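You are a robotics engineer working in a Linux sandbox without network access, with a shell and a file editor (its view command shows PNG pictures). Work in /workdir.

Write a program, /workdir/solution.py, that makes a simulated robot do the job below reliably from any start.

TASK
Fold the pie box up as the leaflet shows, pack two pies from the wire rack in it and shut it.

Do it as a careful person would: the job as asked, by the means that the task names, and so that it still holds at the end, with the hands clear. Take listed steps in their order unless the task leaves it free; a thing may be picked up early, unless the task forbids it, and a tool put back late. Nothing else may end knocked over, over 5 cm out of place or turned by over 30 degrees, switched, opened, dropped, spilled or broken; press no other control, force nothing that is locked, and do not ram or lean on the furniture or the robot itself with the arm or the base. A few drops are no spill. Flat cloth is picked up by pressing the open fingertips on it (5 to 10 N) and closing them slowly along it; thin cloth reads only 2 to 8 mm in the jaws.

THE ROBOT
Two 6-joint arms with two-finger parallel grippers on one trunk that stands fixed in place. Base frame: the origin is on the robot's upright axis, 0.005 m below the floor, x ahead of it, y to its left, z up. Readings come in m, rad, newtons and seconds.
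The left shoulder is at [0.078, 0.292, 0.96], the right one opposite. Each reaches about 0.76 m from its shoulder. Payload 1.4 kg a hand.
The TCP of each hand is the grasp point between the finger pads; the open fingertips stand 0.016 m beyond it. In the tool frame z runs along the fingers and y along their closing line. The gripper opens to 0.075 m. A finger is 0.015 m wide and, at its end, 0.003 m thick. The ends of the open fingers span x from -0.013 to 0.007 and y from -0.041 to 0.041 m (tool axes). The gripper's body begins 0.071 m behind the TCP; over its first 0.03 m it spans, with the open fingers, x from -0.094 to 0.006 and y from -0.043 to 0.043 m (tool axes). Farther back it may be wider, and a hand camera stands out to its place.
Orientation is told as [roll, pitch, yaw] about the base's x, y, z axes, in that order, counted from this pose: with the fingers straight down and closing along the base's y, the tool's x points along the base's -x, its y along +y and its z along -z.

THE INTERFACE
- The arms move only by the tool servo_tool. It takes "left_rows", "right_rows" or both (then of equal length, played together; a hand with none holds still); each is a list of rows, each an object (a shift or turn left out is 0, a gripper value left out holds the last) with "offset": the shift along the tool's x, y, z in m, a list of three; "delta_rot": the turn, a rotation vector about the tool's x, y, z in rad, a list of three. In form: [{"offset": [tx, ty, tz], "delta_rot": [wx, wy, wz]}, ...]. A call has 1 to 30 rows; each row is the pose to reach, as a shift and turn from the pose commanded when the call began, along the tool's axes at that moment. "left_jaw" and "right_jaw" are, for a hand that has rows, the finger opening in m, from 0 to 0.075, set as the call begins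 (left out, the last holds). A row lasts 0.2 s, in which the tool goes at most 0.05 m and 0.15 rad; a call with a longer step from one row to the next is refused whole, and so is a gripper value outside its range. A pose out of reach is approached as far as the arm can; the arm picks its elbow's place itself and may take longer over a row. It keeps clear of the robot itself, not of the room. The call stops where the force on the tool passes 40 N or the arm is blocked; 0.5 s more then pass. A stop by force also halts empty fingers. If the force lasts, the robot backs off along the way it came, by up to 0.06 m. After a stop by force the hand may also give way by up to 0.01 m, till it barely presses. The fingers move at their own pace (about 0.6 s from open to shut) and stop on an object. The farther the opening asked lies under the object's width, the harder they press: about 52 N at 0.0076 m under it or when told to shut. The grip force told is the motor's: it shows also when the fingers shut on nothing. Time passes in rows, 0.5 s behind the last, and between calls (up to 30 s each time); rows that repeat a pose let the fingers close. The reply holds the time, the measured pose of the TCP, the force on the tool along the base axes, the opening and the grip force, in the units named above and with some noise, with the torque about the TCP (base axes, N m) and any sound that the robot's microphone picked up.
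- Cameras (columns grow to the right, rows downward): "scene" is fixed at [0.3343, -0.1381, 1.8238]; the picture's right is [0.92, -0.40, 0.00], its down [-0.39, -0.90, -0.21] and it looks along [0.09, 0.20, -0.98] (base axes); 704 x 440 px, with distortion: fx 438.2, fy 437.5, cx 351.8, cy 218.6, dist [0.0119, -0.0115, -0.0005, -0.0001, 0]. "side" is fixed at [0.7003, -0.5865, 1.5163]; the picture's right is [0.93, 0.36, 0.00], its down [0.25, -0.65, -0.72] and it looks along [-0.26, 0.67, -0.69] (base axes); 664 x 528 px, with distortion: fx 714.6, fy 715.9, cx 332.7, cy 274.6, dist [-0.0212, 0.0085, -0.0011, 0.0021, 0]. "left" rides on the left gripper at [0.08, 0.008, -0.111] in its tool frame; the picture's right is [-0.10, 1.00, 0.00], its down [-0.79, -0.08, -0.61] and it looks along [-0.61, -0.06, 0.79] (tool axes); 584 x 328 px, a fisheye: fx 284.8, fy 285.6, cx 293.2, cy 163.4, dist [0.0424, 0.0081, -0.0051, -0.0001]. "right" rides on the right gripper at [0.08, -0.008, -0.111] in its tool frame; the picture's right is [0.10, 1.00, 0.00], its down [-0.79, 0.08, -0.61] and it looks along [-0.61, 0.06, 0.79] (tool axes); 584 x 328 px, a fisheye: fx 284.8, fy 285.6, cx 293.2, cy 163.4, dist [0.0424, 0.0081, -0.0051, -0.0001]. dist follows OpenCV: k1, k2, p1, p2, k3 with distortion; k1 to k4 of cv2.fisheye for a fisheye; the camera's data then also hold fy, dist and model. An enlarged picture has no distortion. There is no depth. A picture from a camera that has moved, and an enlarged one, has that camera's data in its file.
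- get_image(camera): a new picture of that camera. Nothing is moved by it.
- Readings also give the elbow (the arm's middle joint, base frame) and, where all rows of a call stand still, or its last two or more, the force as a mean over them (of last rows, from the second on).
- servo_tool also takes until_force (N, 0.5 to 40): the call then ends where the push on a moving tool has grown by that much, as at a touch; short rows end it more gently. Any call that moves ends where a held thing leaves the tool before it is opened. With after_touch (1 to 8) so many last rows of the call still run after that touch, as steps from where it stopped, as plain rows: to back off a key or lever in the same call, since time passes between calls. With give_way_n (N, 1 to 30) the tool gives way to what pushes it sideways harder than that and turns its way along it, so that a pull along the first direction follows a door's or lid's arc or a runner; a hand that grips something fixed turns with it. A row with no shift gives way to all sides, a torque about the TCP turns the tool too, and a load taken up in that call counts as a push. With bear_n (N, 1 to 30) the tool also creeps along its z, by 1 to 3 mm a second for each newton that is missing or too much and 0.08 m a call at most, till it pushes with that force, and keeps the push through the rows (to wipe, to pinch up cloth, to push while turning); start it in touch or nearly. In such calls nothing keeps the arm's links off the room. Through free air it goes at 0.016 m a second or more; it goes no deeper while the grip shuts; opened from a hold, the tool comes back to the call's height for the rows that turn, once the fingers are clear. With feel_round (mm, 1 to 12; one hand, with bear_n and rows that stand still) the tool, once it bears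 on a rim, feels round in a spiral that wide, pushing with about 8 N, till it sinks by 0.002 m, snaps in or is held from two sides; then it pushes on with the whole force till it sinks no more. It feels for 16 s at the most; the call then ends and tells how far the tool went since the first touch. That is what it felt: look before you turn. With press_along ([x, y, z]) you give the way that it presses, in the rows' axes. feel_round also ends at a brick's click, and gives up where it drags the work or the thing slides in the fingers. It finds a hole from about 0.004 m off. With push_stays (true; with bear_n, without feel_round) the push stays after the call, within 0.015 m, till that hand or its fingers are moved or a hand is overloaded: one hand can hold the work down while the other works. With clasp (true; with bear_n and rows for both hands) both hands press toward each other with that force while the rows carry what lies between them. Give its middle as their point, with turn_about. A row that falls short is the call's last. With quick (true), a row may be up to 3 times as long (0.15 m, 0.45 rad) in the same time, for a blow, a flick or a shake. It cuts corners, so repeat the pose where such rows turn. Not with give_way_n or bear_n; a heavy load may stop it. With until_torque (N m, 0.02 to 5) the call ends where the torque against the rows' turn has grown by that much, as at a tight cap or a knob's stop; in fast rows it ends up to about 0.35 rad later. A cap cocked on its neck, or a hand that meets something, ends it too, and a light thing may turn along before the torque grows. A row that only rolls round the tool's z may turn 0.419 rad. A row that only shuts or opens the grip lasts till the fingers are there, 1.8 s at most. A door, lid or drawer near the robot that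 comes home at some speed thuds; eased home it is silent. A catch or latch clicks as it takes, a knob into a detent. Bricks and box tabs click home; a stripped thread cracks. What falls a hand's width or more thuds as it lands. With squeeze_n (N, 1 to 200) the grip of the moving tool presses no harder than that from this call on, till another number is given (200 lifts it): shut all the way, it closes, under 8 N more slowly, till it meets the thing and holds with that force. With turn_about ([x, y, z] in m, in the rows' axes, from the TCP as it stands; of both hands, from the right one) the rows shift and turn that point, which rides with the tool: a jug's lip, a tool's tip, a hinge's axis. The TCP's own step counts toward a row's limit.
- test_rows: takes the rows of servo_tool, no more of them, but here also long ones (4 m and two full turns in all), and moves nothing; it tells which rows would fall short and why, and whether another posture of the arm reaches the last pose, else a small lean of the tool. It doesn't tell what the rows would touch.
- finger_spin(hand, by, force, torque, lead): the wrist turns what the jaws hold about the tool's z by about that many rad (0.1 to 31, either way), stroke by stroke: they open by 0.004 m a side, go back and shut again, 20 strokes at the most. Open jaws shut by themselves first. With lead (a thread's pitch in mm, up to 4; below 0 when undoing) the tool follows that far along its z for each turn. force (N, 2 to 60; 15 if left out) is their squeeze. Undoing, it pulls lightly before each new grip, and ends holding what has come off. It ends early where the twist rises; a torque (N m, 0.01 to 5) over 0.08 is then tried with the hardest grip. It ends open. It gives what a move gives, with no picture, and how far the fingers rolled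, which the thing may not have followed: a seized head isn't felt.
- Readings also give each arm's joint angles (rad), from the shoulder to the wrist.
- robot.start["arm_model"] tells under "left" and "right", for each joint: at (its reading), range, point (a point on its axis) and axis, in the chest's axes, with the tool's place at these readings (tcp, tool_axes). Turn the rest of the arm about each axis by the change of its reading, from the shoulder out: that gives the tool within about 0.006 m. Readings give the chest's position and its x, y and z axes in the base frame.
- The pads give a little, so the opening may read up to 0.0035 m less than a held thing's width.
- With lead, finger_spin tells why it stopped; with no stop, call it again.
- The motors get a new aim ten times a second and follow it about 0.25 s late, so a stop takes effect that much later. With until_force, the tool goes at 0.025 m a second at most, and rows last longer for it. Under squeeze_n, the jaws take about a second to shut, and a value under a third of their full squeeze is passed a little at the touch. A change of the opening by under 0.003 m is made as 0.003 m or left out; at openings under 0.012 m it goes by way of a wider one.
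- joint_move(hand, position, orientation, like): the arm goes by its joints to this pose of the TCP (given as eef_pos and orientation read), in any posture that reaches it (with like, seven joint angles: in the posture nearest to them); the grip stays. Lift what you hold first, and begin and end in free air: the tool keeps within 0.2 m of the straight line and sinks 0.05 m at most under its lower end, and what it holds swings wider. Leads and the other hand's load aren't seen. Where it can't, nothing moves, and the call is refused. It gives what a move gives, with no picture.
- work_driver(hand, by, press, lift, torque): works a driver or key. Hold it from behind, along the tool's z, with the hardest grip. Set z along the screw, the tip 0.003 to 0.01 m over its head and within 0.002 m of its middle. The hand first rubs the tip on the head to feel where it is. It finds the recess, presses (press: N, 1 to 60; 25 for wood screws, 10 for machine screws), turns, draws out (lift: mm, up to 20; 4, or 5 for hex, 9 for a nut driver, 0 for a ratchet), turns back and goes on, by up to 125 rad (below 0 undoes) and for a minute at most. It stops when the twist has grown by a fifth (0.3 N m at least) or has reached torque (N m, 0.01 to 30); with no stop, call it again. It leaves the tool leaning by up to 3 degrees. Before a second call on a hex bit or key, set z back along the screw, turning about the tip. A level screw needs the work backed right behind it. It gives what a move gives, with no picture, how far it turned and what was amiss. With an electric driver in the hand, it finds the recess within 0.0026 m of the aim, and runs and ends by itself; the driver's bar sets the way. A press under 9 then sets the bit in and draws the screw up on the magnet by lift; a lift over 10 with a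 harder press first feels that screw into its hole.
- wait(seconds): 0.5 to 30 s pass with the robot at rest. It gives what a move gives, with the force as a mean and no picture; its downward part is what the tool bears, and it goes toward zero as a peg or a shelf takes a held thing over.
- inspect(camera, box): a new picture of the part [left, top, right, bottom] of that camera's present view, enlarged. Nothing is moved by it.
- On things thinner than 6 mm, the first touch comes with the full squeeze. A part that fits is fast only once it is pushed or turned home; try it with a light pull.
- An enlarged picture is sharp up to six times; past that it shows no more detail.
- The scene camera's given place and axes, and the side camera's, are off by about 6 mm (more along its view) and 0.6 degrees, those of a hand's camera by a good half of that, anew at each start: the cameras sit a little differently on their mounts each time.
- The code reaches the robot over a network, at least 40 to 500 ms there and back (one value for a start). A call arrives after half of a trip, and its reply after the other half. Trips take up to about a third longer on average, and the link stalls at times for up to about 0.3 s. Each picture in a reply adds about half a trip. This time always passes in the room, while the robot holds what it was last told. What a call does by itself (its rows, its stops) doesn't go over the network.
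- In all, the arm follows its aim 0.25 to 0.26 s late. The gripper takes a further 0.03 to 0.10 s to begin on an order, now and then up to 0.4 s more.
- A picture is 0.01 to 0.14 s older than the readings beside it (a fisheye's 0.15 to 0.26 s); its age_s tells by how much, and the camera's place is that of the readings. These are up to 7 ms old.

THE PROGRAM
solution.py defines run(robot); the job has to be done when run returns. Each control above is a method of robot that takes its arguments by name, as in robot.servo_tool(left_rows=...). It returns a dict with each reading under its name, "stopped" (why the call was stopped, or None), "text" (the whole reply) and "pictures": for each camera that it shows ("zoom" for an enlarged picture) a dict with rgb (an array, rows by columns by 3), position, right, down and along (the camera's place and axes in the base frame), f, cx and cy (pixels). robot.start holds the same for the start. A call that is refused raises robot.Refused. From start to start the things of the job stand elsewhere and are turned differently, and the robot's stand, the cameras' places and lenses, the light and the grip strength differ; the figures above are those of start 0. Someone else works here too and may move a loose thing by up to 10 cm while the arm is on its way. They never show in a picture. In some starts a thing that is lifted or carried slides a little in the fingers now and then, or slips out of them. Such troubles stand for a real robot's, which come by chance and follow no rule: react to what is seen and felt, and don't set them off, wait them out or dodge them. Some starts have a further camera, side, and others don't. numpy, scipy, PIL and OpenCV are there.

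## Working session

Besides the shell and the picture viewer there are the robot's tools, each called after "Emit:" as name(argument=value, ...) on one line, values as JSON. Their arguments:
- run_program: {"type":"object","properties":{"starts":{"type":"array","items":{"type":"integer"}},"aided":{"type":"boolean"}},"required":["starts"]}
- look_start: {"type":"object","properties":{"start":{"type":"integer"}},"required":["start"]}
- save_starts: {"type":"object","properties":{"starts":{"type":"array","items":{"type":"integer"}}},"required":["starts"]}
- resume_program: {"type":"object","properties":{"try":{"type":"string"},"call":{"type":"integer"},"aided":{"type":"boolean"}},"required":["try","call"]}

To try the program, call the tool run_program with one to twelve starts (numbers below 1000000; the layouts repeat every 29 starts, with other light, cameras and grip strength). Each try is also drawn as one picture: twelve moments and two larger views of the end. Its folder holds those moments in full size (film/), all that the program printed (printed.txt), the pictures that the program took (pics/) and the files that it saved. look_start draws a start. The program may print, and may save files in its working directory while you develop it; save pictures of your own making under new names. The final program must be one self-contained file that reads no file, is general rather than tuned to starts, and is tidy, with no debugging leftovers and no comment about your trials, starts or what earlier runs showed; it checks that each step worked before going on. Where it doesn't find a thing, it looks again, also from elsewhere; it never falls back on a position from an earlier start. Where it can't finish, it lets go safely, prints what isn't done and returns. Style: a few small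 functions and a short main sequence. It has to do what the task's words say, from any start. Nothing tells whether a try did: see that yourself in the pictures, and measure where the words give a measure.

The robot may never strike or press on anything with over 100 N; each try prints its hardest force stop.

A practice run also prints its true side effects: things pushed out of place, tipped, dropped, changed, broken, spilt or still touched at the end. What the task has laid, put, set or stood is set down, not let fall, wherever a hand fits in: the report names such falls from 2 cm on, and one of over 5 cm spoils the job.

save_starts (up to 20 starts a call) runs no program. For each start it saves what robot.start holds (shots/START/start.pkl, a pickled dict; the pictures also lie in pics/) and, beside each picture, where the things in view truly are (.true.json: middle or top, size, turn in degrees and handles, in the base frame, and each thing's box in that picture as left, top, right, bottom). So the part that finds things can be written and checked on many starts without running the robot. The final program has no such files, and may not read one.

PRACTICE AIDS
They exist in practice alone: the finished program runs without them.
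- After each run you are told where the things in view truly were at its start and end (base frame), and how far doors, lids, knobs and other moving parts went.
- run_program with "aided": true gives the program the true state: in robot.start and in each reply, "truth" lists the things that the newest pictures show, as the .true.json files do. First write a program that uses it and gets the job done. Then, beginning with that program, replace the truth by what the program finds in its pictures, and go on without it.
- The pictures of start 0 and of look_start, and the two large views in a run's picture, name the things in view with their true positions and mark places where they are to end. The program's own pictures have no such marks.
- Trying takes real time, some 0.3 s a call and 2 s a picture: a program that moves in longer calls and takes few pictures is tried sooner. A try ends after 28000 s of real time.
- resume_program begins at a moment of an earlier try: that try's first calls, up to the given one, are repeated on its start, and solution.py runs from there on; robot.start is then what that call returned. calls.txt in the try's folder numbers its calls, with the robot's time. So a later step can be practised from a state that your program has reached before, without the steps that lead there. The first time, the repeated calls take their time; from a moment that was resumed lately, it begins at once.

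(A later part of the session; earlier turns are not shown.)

```bash
cd /workdir && sed -n 1,560p solution.py
```

```text
"""Fold the pie box as the leaflet shows, pack two pies from the rack in it and shut it.

The soft arms are first measured against the flat blank. Each step is then planned on a model of the box,
carried out, and checked in new pictures before the next begins. Lengths are in millimetres, forces in
newtons, angles of things in degrees and angles of joints in radians.
"""
import re
from collections import namedtuple
from contextlib import suppress
from copy import copy
from itertools import chain, product

import cv2
import numpy as np
from numpy.linalg import inv, norm
from scipy.optimize import least_squares
from scipy.spatial import KDTree
from scipy.spatial.distance import cdist
from scipy.spatial.transform import Rotation

HANDS = ("left", "right")
DOWN = np.diag([-1.0, 1.0, -1.0])


class Trouble(Exception):
    """A step could not be done."""


class Shortfall(Trouble):
    """An arm could not go all the way, though it met nothing."""


# ---------------------------------------------------------------- poses

def pose(rot=np.eye(3), at=(0, 0, 0)):
    rot, at = np.asarray(rot), np.asarray(at)
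    out = np.zeros(np.broadcast_shapes(rot.shape[:-2], at.shape[:-1]) + (4, 4))
    out[..., :3, :3], out[..., :3, 3], out[..., 3, 3] = rot, at, 1
    return out


def turn(vector):
    """Rotation matrices of rotation vectors."""
    vector = np.asarray(vector, float)
    angle = norm(vector, axis=-1)[..., None, None] + 1e-12
    x, y, z = np.moveaxis(vector, -1, 0)
    skew = np.stack([0 * x, -z, y, z, 0 * x, -x, -y, x, 0 * x], -1).reshape(x.shape + (3, 3)) / angle
    return np.eye(3) + np.sin(angle) * skew + (1 - np.cos(angle)) * skew @ skew


def rx(deg):
    return turn(np.multiply.outer(np.radians(deg), [1, 0, 0]))


def ry(deg):
    return turn(np.multiply.outer(np.radians(deg), [0, 1, 0]))


def rz(deg):
    return turn(np.multiply.outer(np.radians(deg), [0, 0, 1]))


def rotvec(rot):
    return Rotation.from_matrix(rot).as_rotvec()


def place(frame, points):
    """Points given in a frame, seen from its parent."""
    points = np.asarray(points, float)
    if points.ndim == 1:
        return frame[..., :3, :3] @ points + frame[..., :3, 3]
    return points @ np.swapaxes(frame[..., :3, :3], -1, -2) + frame[..., None, :3, 3]


def moved(frame, edges):
    """Like place, for points that each come with two directions."""
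    out = (edges.reshape(-1, 3) @ np.swapaxes(frame[..., :3, :3], -1, -2)).reshape(frame.shape[:-2] + edges.shape)
    out[..., 0, :] += frame[..., None, :3, 3]
    return out


def nudge(twist):
    return pose(turn(twist[3:]), twist[:3])


def unit(vector):
    return vector / (norm(vector, axis=-1, keepdims=True) + 1e-12)


def heading(vector):
    return np.degrees(np.arctan2(vector[1], vector[0]))


def cos(deg):
    return np.cos(np.radians(deg))


def sin(deg):
    return np.sin(np.radians(deg))


def grid(*ranges):
    return np.stack(np.meshgrid(*ranges), -1).reshape(-1, len(ranges))


def between(a, b, count):
    """So many poses, evenly from one to another."""
    part = np.linspace(0, 1, count)[:, None]
    return pose(a[:3, :3] @ turn(part * rotvec(a[:3, :3].T @ b[:3, :3])), a[:3, 3] + part * (b - a)[:3, 3])


def through(poses, step, swing):
    """Straight moves through the poses, cut into short steps."""
    out = [poses[0]]
    for a, b in zip(poses, poses[1:]):
        count = int(max(norm((b - a)[:3, 3]) / step, norm(rotvec(a[:3, :3].T @ b[:3, :3])) / swing) + 0.999) or 1
        out.extend(between(a, b, count + 1)[1:])
    return np.array(out)


# ---------------------------------------------------------------- arms

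JOINTS = [0, 1, 3, 4, 5, 6]
SQUARE = np.radians([0, 0, 90, 90, 90, 0])
LAG_UP = np.array([4.0, 11.0, 6.0, 7.0, 9.5, 6.5]) * 1e-3      # how far friction holds a joint back, rad
LAG_DOWN = -np.array([4.0, 18.0, 7.0, 8.5, 9.5, 6.0]) * 1e-3
STIFFNESS = np.array([80.0, 80, 80, 10, 10, 10])              # of the joints, N m per rad
PLAY = np.array([3.0, 1.0, 0.0, 0.0, 1.2, 1.0]) * 1e-3         # gear play behind the encoders, rad
LINK_MASS = np.array([1.47, 0.98, 0.47, 0.4, 0.6])
# Unknowns of an arm: its mount (6), joint zeros (6), sag per N m (6), link shifts (15), camera mount (6).
ERROR_MEAN = np.r_[np.zeros(12), 0, 0.8, 0.3, 7, 3, 0, np.zeros(21)] * 1e-3
ERROR_SPREAD = np.r_[[6000] * 3, [10] * 3, 1, 1, 1, 45, 35, 35, 0.01, 0.3, 0.3, 4, 4, 0.01,
                     [900] * 15, [3500] * 3, [4.5] * 3] * 1e-3


def finger_balls(*rows):
    return [(x, side * radius * 0.6, z, radius, side / 2) for side in (-1, 1) for z, radius, row in rows for x in row]


def opened(balls, width):
    return balls[:, :3] + np.multiply.outer(width, np.outer(balls[:, 4], [0, 1, 0]))


# Balls that fill a hand: centre in the tool's frame, radius, and how the ball moves with the opening.
TIP_BALLS = np.array(finger_balls((13, 2, (5, -4)), (4, 3, (4, -4, -11)), (-5, 5, (2, -8, -17)), (-15, 7, (0, -12, -24)),
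                                  (-25, 8, (-1, -17, -33))))
HAND_BALLS = np.array(
    finger_balls((-15, 7, (0, -24)), (-35, 10, (-3, -22, -41)), (-55, 13, (-5, -32, -60)), (-76, 15, (-8, -40, -72)))
    + [(x, y, -88, 20, 0) for x in (-10, -44, -78) for y in (-26, 26)]
    + [(-44, 0, -120, 42, 0), (-44, 0, -166, 42, 0), (86, 0, -119, 30, 0), (35, 0, -122, 18, 0)])


class Arm:
    """Kinematics of one arm: as its motors tell it, and as the cameras show it to be."""

    def __init__(self, hand, start):
        model, chest = start["arm_model"][hand], np.array(start["chest position"])
        self.hand = hand
        self.zero = np.array(model["at"])[JOINTS]
        self.limits = np.array(model["range"])[JOINTS].T
        self.points = (np.array(model["point"])[JOINTS] + chest) * 1000
        self.axes = unit(np.array(model["axis"])[JOINTS])
        self.tool = pose(turn(rotvec(np.array(model["tool_axes"]).T)), (model["tcp"] + chest) * 1000)
        self.lens = inv(self.tool) @ camera_pose(start["pictures"][hand])
        self.error = ERROR_MEAN.copy()
        self.joints = self.zero.copy()      # as read
        self.goal = self.zero.copy()        # as wanted
        self.order = self.zero.copy()       # as told to the motors
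        self.load = np.zeros(6)             # part of the order that makes the tool push
        self.slack = np.zeros(6)            # side of the gear play, -1 to 1
        self.jaw = start[hand + "_grip_width"] * 1000
        tool, pts, axes = self.chain(SQUARE)
        wrist = np.r_[pts[5, :2], pts[4, 2]]
        self.wrist = place(inv(tool), wrist)
        self.foot = np.r_[pts[0, :2], pts[1, 2]]
        self.lengths = norm(np.diff([self.foot, *pts[1:4], wrist], axis=0), axis=1)
        self.crook = np.arcsin(unit(pts[3] - pts[2])[2])
        self.signs = np.sign([axes[0, 2], axes[4, 0], axes[5, 2]])
        aside = pose(rz(55 if hand == "left" else -40), self.foot)
        self.rest = self.inverse(aside @ pose(DOWN, [260, 0, 10]))

    def chain(self, joints, error=None):
        """Tool pose, joint points and joint axes."""
        frame = pose()
        if error is not None:
            frame = pose(at=self.foot) @ nudge(error[:6]) @ pose(at=-self.foot)
        spins = turn(self.axes * (joints - self.zero)[..., None])
        points, axes = [], []
        for i in range(6):
            if error is not None and i:
                frame = frame @ pose(at=error[15 + 3 * i:18 + 3 * i])
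            spin = spins[..., i, :, :]
            frame = frame @ pose(spin, self.points[i] - spin @ self.points[i])
            points.append(place(frame, self.points[i]))
            axes.append(frame[..., :3, :3] @ self.axes[i])
        return frame @ self.tool, np.stack(points, -2), np.stack(axes, -2)

    def weight(self, joints):
        """Torque of the arm's own weight about each joint."""
        tool, points, axes = self.chain(joints)
        ends = np.concatenate([points, tool[..., None, :3, 3]], -2)
        middles = (ends[..., 1:-1, :] + ends[..., 2:, :]) / 2
        carried = np.triu(np.ones((6, 5)), -1) * LINK_MASS
        moments = carried @ middles - carried.sum(1)[:, None] * points
        return (np.cross(moments, [0, 0, -9.81e-3]) * axes).sum(-1)

    def strain(self, joints, force, point):
        """How far the motors must be led for this point of the tool to push with this force."""
        tool, points, axes = self.chain(joints)
        levers = place(tool, point[..., None, :]) - points
        return (axes * np.cross(levers, force)).sum(-1) / 1000 / STIFFNESS

    def burden(self, point, most):
        """How far the joints are bent now, but no farther than by that force on this point of the tool."""
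        bend = self.load + self.goal - self.joints
        force = np.linalg.lstsq(self.strain(self.joints, np.eye(3)[:, None], point).T, bend, rcond=None)[0]
        return bend * most / max(norm(force), most)

    def true(self, joints, slack=0.0, error=None):
        error = self.error if error is None else error
        return self.chain(joints + error[6:12] + error[12:18] * self.weight(joints) - PLAY * slack, error)[0]

    def now(self):
        return self.true(self.joints, self.slack)

    def camera(self, joints, slack, error):
        return self.true(joints, slack, error) @ self.lens @ nudge(error[-6:])

    def inverse(self, tool):
        """Joint angles that the motors would tell for these tool poses."""
        side, upper, fore, drop = self.lengths
        wrist = place(tool, self.wrist) - self.foot
        yaw = np.arctan2(wrist[..., 1], wrist[..., 0])
        rot = rz(-np.degrees(yaw)) @ tool[..., :3, :3] @ DOWN
        pitch = np.arctan2(rot[..., 0, 2], rot[..., 2, 2])
        roll = -np.arcsin(np.clip(rot[..., 1, 2], -1, 1))
        spin = np.arctan2(rot[..., 1, 0], rot[..., 1, 1])
        out = norm(wrist[..., :2], axis=-1) - side + drop * np.sin(pitch)
        up = wrist[..., 2] + drop * np.cos(pitch)
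        stretch = (out ** 2 + up ** 2 - upper ** 2 - fore ** 2) / (2 * upper * fore)
        bend = np.arccos(np.clip(stretch, -1, 1)) - np.maximum(stretch - 1, 0)
        lean = np.arctan2(out, up) - np.arctan2(fore * np.sin(bend), upper + fore * np.cos(bend))
        elbow = bend + self.crook
        return np.stack([self.signs[0] * yaw, lean, elbow, pitch + np.pi - lean - elbow,
                         np.pi / 2 + self.signs[1] * roll, self.signs[2] * spin], -1)

    def solve(self, tool):
        """Joint readings at which the tool truly has these poses."""
        ideal = self.inverse(tool)
        joints = ideal - self.error[6:12]
        for _ in range(3):
            joints[..., 2] = np.maximum(joints[..., 2], self.crook + 0.15)
            zeroed = self.chain(joints + self.error[6:12])[0]
            joints = self.inverse(tool @ inv(self.true(joints)) @ zeroed) - self.error[6:12]
        return joints

    def leeway(self, joints):
        """Least distance of the joints from their ends and from a straight elbow, rad."""
        ends = np.minimum(joints - self.limits[0], self.limits[1] - joints).min(-1)
        return np.minimum(ends, (joints[..., 2] - self.crook - 0.2) / 2)

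    def balls(self, joints, width, truly=True, hand=HAND_BALLS):
        """Centres and radii of balls that fill the hand and the arm, where these truly are or where the robot believes them."""
        tool, points, _ = self.chain(joints + self.error[6:12] * truly, self.error * truly)
        limbs = [points[..., i, :] * (1 - part) + points[..., i + 1, :] * part
                 for i, part in [(1, 0.5), (2, 0), (2, 0.3), (2, 0.55), (2, 0.8), (3, 0), (4, 0)]]
        centres = np.concatenate([place(tool, opened(hand, width)), np.stack(limbs, -2)], -2)
        return centres, np.r_[hand[:, 3], [42] * 6, 58]

    def orders(self, track, load, count):
        """What to tell the motors in so many rows: each joint is led by as much as friction and load hold it back."""
        part = np.linspace(0, 1, count + 1)[1:]
        track = np.stack([np.interp(part * len(track), range(len(track) + 1), one)
                          for one in np.vstack([self.goal, track]).T], -1)
        lead = np.clip(self.order - self.load - self.goal, LAG_DOWN, LAG_UP)
        last, leads = self.goal if self.load.any() else self.joints, []
        for joints in track:
            moved = np.abs(joints - last) > 0.0015
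            lead = np.where(moved, np.where(joints > last, LAG_UP, LAG_DOWN), lead)
            last = np.where(moved, joints, last)
            leads.append(lead)
        return np.clip(track + leads + self.load + part[:, None] * (load - self.load), *(self.limits + [[0.005], [-0.005]]))

    def fits_rows(self, orders):
        tools = self.chain(np.vstack([self.order, orders]))[0]
        steps = inv(tools[:-1]) @ tools[1:]
        return norm(steps[:, :3, 3], axis=1).max() < 48 and norm(rotvec(steps[:, :3, :3]), axis=1).max() < 0.147


# ---------------------------------------------------------------- cameras

def camera_pose(picture):
    axes = np.array([picture["right"], picture["down"], picture["along"]]).T
    return pose(turn(rotvec(axes)), np.array(picture["position"]) * 1000)


def pixels(picture, points):
    """Where points given in the camera's frame show in its picture."""
    x, y, z = np.moveaxis(points, -1, 0)
    k = picture.get("dist")
    if picture.get("model") == "fisheye":
        radius = np.hypot(x, y) + 1e-9
        angle = np.arctan2(radius, z)
        scale = angle * np.polyval([*k[::-1], 1], np.minimum(angle, 1.4) ** 2) / radius
        x, y = x * scale, y * scale
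    else:
        x, y = x / np.maximum(z, 1), y / np.maximum(z, 1)
        if k is not None:
            r = np.minimum(x * x + y * y, 1.5)
            scale = np.polyval([k[4], k[1], k[0], 1], r)
            x, y = (x * scale + 2 * k[2] * x * y + k[3] * (r + 2 * x * x),
                    y * scale + 2 * k[3] * x * y + k[2] * (r + 2 * y * y))
    return np.stack([picture["cx"] + picture["f"] * x, picture["cy"] + picture.get("fy", picture["f"]) * y], -1)


def sample(image, spots):
    spots = np.clip(spots, -9999, 9999).astype(np.float32)
    return cv2.remap(image, spots[..., 0], spots[..., 1], cv2.INTER_LINEAR,
                     borderMode=cv2.BORDER_CONSTANT, borderValue=(np.nan,) * 4)


# ---------------------------------------------------------------- the box

# The blank in its own frame: x toward the front wall, z up from the middle of the card's thickness.
Panel = namedtuple("Panel", "parent hinge outward outline")
CARD = 1.6      # half of the card's thickness
SIDES = ("left side", "right side")
EARS = ("left front ear", "right front ear", "left back ear", "right back ear")
FRONT = ("front wall", "wall top", "inner wall")
LID = ("back wall", "lid", "flap", "left wing", "right wing")
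WINGS = LID[3:]
SLOTS = grid([59.5, 63.5], np.r_[-62:-26:5, 27:63:5], [CARD])       # points on the rims of the slots for the tabs


def blank():
    def band(start, end, width, end_width=None):
        return [(start, -width), (end, -(end_width or width)), (end, end_width or width), (start, width)]
    side = [(-66, 81.5), (66, 81.5), (66, 132.3), (-66, 132.3)]
    ear = [(65.7, 84.5), (124.5, 84.5), (124.5, 120.5), (104.7, 130.3), (65.7, 130.3)]
    wing = [(-240.8, 77), (-225.3, 119.8), (-173.8, 119.8), (-145, 102), (-135.9, 94.5), (-129, 85), (-127.2, 77)]
    panels = {"base": Panel(None, (0, 0), 0, band(-69, 69, 81.5)),
              "front wall": Panel("base", (69, 0), 0, band(69, 120, 82.7)),
              "wall top": Panel("front wall", (120, 0), 0, band(120, 126.5, 79)),
              "inner wall": Panel("wall top", (126.5, 0), 0, band(126.5, 173.8, 79, 76)),
              "back wall": Panel("base", (-69, 0), 180, band(-69, -120.2, 81.5)),
              "lid": Panel("back wall", (-120.2, 0), 180, band(-120.2, -248, 77)),
              "flap": Panel("lid", (-248, 0), 180, band(-248, -291, 72.3, 60.4))}
    for name, y in (("left", -1), ("right", 1)):
        panels[name + " side"] = Panel("base", (0, 81.5 * y), 90 * y, np.multiply(side, [1, y]))
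        panels[name + " wing"] = Panel("lid", (-199, 77 * y), 90 * y, np.multiply(wing, [1, y]))
        for end, x in (("front", 1), ("back", -1)):
            panels[f"{name} {end} ear"] = Panel(name + " side", (65.7 * x, 107 * y), 90 - 90 * x, np.multiply(ear, [x, y]))
    return panels


def rim(outline, spacing=7):
    """Points along an outline, and its direction at each, counterclockwise."""
    corners = np.c_[outline, np.zeros(len(outline))][::int(np.sign(cv2.contourArea(np.float32(outline), True)))]
    return np.array([(a + (b - a) * part, unit(b - a)) for a, b in zip(corners, np.roll(corners, -1, 0))
                     for part in np.linspace(0, 1, 2 * round(norm(b - a) / spacing) + 1)[1::2]])


def panel_edges(name):
    """Points on the rim of a panel's faces, each with the crease that has to be folded to make it an edge, if any."""
    for point, along in rim(PANELS[name].outline):
        out = np.cross(along, [0, 0, 1])
        joined = [one for one, panel in PANELS.items()
                  if cv2.pointPolygonTest(np.float32(panel.outline), (point + 1.5 * out)[:2], False) >= 0]
        if not joined:
            yield from (((point + [0, 0, face * CARD], along * face, [0, 0, face]), None) for face in (1, -1))
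        else:
            yield (point + out - [0, 0, CARD], -along, [0, 0, -1]), name if joined[0] == PANELS[name].parent else joined[0]


PANELS = blank()
EDGES = {name: np.array([edge for edge, _ in panel_edges(name)]) for name in PANELS}
CREASES = np.array([crease for name in PANELS for _, crease in panel_edges(name)])


def solid(frame, corners):
    """The upright block round points of a frame: the way into its own frame, and its half sizes."""
    low, high = np.min(corners, 0), np.max(corners, 0)
    return inv(frame @ pose(at=(low + high) / 2)), (high - low) / 2


def clearance(centres, radii, solids):
    """Least gap between a set of balls and the blocks."""
    gaps = []
    for inward, half in solids:
        beyond = np.abs(place(inward, centres)) - half
        gaps.append((norm(np.maximum(beyond, 0), axis=-1) + np.minimum(beyond.max(-1), 0) - radii).min(-1))
    return np.min(gaps, 0)


class Box:
    """Where the box lies and how far each of its creases is folded."""

    def __init__(self, frame, angles={}):
        self.frame = frame
        self.angles = {**dict.fromkeys(PANELS, 0.0), **angles}

    def folded(self, angles, part=1):
        """The same box with some creases taken that part of the way to new angles."""
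        return Box(self.frame, {name: now + part * (angles.get(name, now) - now) for name, now in self.angles.items()})

    def hinge(self, name):
        """A frame on the panel's crease: x along the unfolded panel, z toward the side it folds to."""
        panel = PANELS[name]
        return self.panel(panel.parent) @ pose(rz(panel.outward), [*panel.hinge, 0])

    def panel(self, name):
        """Takes the panel's points from the flat blank to where they are."""
        if name == "base":
            return self.frame
        panel = PANELS[name]
        return self.hinge(name) @ pose(ry(-self.angles[name])) @ inv(pose(rz(panel.outward), [*panel.hinge, 0]))

    @staticmethod
    def length(name):
        panel = PANELS[name]
        return (np.subtract(panel.outline, panel.hinge) @ [cos(panel.outward), sin(panel.outward)]).max()

    def bears(self, pie):
        """Whether a pie lies in or on the box in any way."""
        return (np.abs(inv(self.frame) @ pie)[:2, 3] < (72, 85)).all()

    def holds(self, pie):
        """Whether a pie lies flat inside, along one of the sides."""
        (_, along, _, x), (*_, y), (*_, z) = (inv(self.frame) @ pie)[:3]
        return abs(along) > 0.95 and abs(x + 5) < 14 and abs(abs(y) - 35) < 14 and z < 20

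    def corners(self, name, z=CARD):
        return place(self.panel(name), [(x, y, z) for x, y in PANELS[name].outline])

    def solids(self, but=()):
        return [solid(self.panel(name), [(x, y, z) for x, y in panel.outline for z in (-CARD, CARD)])
                for name, panel in PANELS.items() if name not in but]

    def edges(self):
        """Points on the edges, each with the edge's direction and the normal of its face."""
        parts = [moved(self.panel(name), edge) for name, edge in EDGES.items()]
        batch = np.broadcast_shapes(*(part.shape[:-3] for part in parts))
        return np.concatenate([np.broadcast_to(part, batch + part.shape[-3:]) for part in parts], -3)

    def shown(self, eye, among=slice(None)):
        """Which edge points face an eye, with their face or their cut, and are hidden by no panel."""
        points, along, normals = np.moveaxis(self.edges()[..., among, :, :], -2, 0)
        sight, cut = unit(eye - points), np.equal(CREASES[among], None)
        sharp = np.isin(CREASES[among], [name for name, angle in self.angles.items() if np.max(angle) > 45])
        shown = (cut | sharp) & ((sight * normals).sum(-1) > 0) | cut & ((sight * np.cross(along, normals)).sum(-1) > 0.6)
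        for inward, half in self.solids():
            near, far = place(inward, points), place(inward, eye[None])
            part = near[..., 2:] / (near[..., 2:] - far[..., 2:] + 1e-9)
            shown = shown & ((part[..., 0] < 0) | (np.abs(near + part * (far - near)) > half).any(-1))
        return shown

    def outline(self, eye=(0, 0, 2000)):
        """The edge points that show from there, in the box's own frame."""
        return moved(inv(self.frame), self.edges()[self.shown(np.array(eye))])


# ---------------------------------------------------------------- moving

Aim = namedtuple("Aim", "tool point width")     # pose of a hand, its point that touches, its opening
Plan = namedtuple("Plan", "cost hand way aims centres radii")
TIP = 14.5
TOO_TIGHT = 12      # cost of a plan in which an arm would brush against something
TRUNK = solid(pose(), [(-100, -420, 0), (175, 420, 915)])
COLUMN = solid(pose(), [(-100, -90, 0), (90, 90, 915)])
BEAM = grid([-30, 45, 120], range(-390, 400, 60), [825, 880])       # middles of balls that fill the top of the trunk
TABLE_HEIGHT = 735      # of a common table: the search for the blank begins there


def fingers(frame, at, roll, width, pitch, flip, tip=0):
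    """A hand that points down a frame's z and closes along its x, then rolls about y and leans toward its camera.

    The finger on the low side of x (tip -1), that on the high side (1) or their middle (0) ends at the given point.
    """
    point = np.array([np.clip(pitch, -5.5, 6.5) * abs(tip), tip * flip * width / 2, TIP])
    return Aim(frame @ pose(ry(-roll) @ rz(-90 * flip) @ DOWN @ ry(-pitch), at) @ pose(at=-point), point, width)


def raised(aim, height):
    return aim._replace(tool=pose(at=[0, 0, height]) @ aim.tool)


def drawn_back(aim, way):
    return aim._replace(tool=aim.tool @ pose(at=[0, 0, -way]))


class Rig:
    """The robot with its two arms, and what it knows of the table."""

    def __init__(self, robot):
        self.robot = robot
        self.arms = {hand: Arm(hand, robot.start) for hand in HANDS}
        self.mounts = {name: pose() for name in robot.start["pictures"] if name not in HANDS}      # errors of the fixed cameras
        self.box = Box(pose(at=[0, 0, TABLE_HEIGHT]))
        self.seen = self.box        # as last seen; self.box is as expected now
        self.brink = self.leaflet = self.rack = pose(at=[2000, 0, 0])     # out of the way until they are found
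        self.rack_home = None       # where the rack stood, once it has been pulled
        self.pies, self.packed = [], []     # the loose ones, and those in the box in its own frame
        self.loose = tuple(PANELS)[1:]      # the panels that the tabs don't hold yet
        self.clicks = 0
        self.lid_home = False       # whether a finger has felt the lid go all the way down
        self.way_back = None        # while a pie is carried: the hand, and the aims that would set it down again
        self.adrift = False
        self.read(robot.start)

    def read(self, reply):
        self.reply = reply
        self.clicks += reply["text"].count("click")
        for hand, arm in self.arms.items():
            joints = np.array(reply[hand + "_joint angles"])[JOINTS]
            arm.slack = np.clip(arm.slack + (joints - arm.joints) / 0.004, -1, 1)
            arm.joints, arm.jaw = joints, reply[hand + "_grip_width"] * 1000
        return reply

    def view(self, camera, around=None):
        """A new picture; a fixed camera's can be enlarged round some points."""
        balls = [arm.balls(arm.joints, arm.jaw, hand=np.r_[TIP_BALLS, HAND_BALLS]) for arm in self.arms.values()]
        balls.append((BEAM, [70] * len(BEAM)))
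        if around is None or camera in HANDS:
            picture = self.robot.get_image(camera=camera)["pictures"][camera]
        else:
            whole = self.robot.start["pictures"][camera]
            spots = pixels(whole, place(inv(self.mounts[camera] @ camera_pose(whole)), around))
            size = np.array(whole["rgb"].shape[1::-1])
            corner = np.clip(spots.min(0), 0, size - 40)
            part = np.r_[corner, np.clip(spots.max(0), corner + 40, size)].astype(int).tolist()
            picture = self.robot.inspect(camera=camera, box=part)["pictures"]["zoom"]
        arm = self.arms.get(camera)
        where = arm.camera(arm.joints, arm.slack, arm.error) if arm else self.mounts[camera] @ camera_pose(picture)
        return View(picture, where, *map(np.concatenate, zip(*balls)))

    def obstacles(self, but=()):
        things = {"leaflet": solid(self.leaflet @ pose(ry(15)), [(0, -215, 0), (200, 215, 300)]),
                  "rack": solid(self.rack, [(-96, -62, -20), (96, 62, 3)])}
        things.update((index, solid(pie, [(-24, -47, -7), (24, 47, 19)])) for index, pie in enumerate(self.pies))
        return [block for name, block in things.items() if name not in but]

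    def send(self, orders, options):
        """One call to the robot, with joint angles for both arms in each row."""
        for (hand, arm), part in zip(self.arms.items(), orders.swapaxes(0, 1)):
            if hand + "_rows" in options or (part != arm.order).any():
                options[hand + "_rows"] = [
                    {"offset": (step[:3, 3] / 1000).tolist(), "delta_rot": rotvec(step[:3, :3]).tolist()}
                    for step in inv(arm.chain(arm.order)[0]) @ arm.chain(part)[0]]
                arm.order = part[-1]
        return self.read(self.robot.servo_tool(**options))

    def play(self, tracks, loads={}, **options):
        """Run joint tracks together, in at least a row for each entry, while the loads change evenly."""
        count = max(map(len, tracks.values()))
        for count in range(count, 400):
            leads = {hand: self.arms[hand].orders(track, loads.get(hand, 0), count) for hand, track in tracks.items()}
            if all(self.arms[hand].fits_rows(leads[hand]) for hand in tracks):
                break
        for hand, track in tracks.items():
            self.arms[hand].goal, self.arms[hand].load, options[hand + "_rows"] = track[-1], loads.get(hand, np.zeros(6)), []
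```

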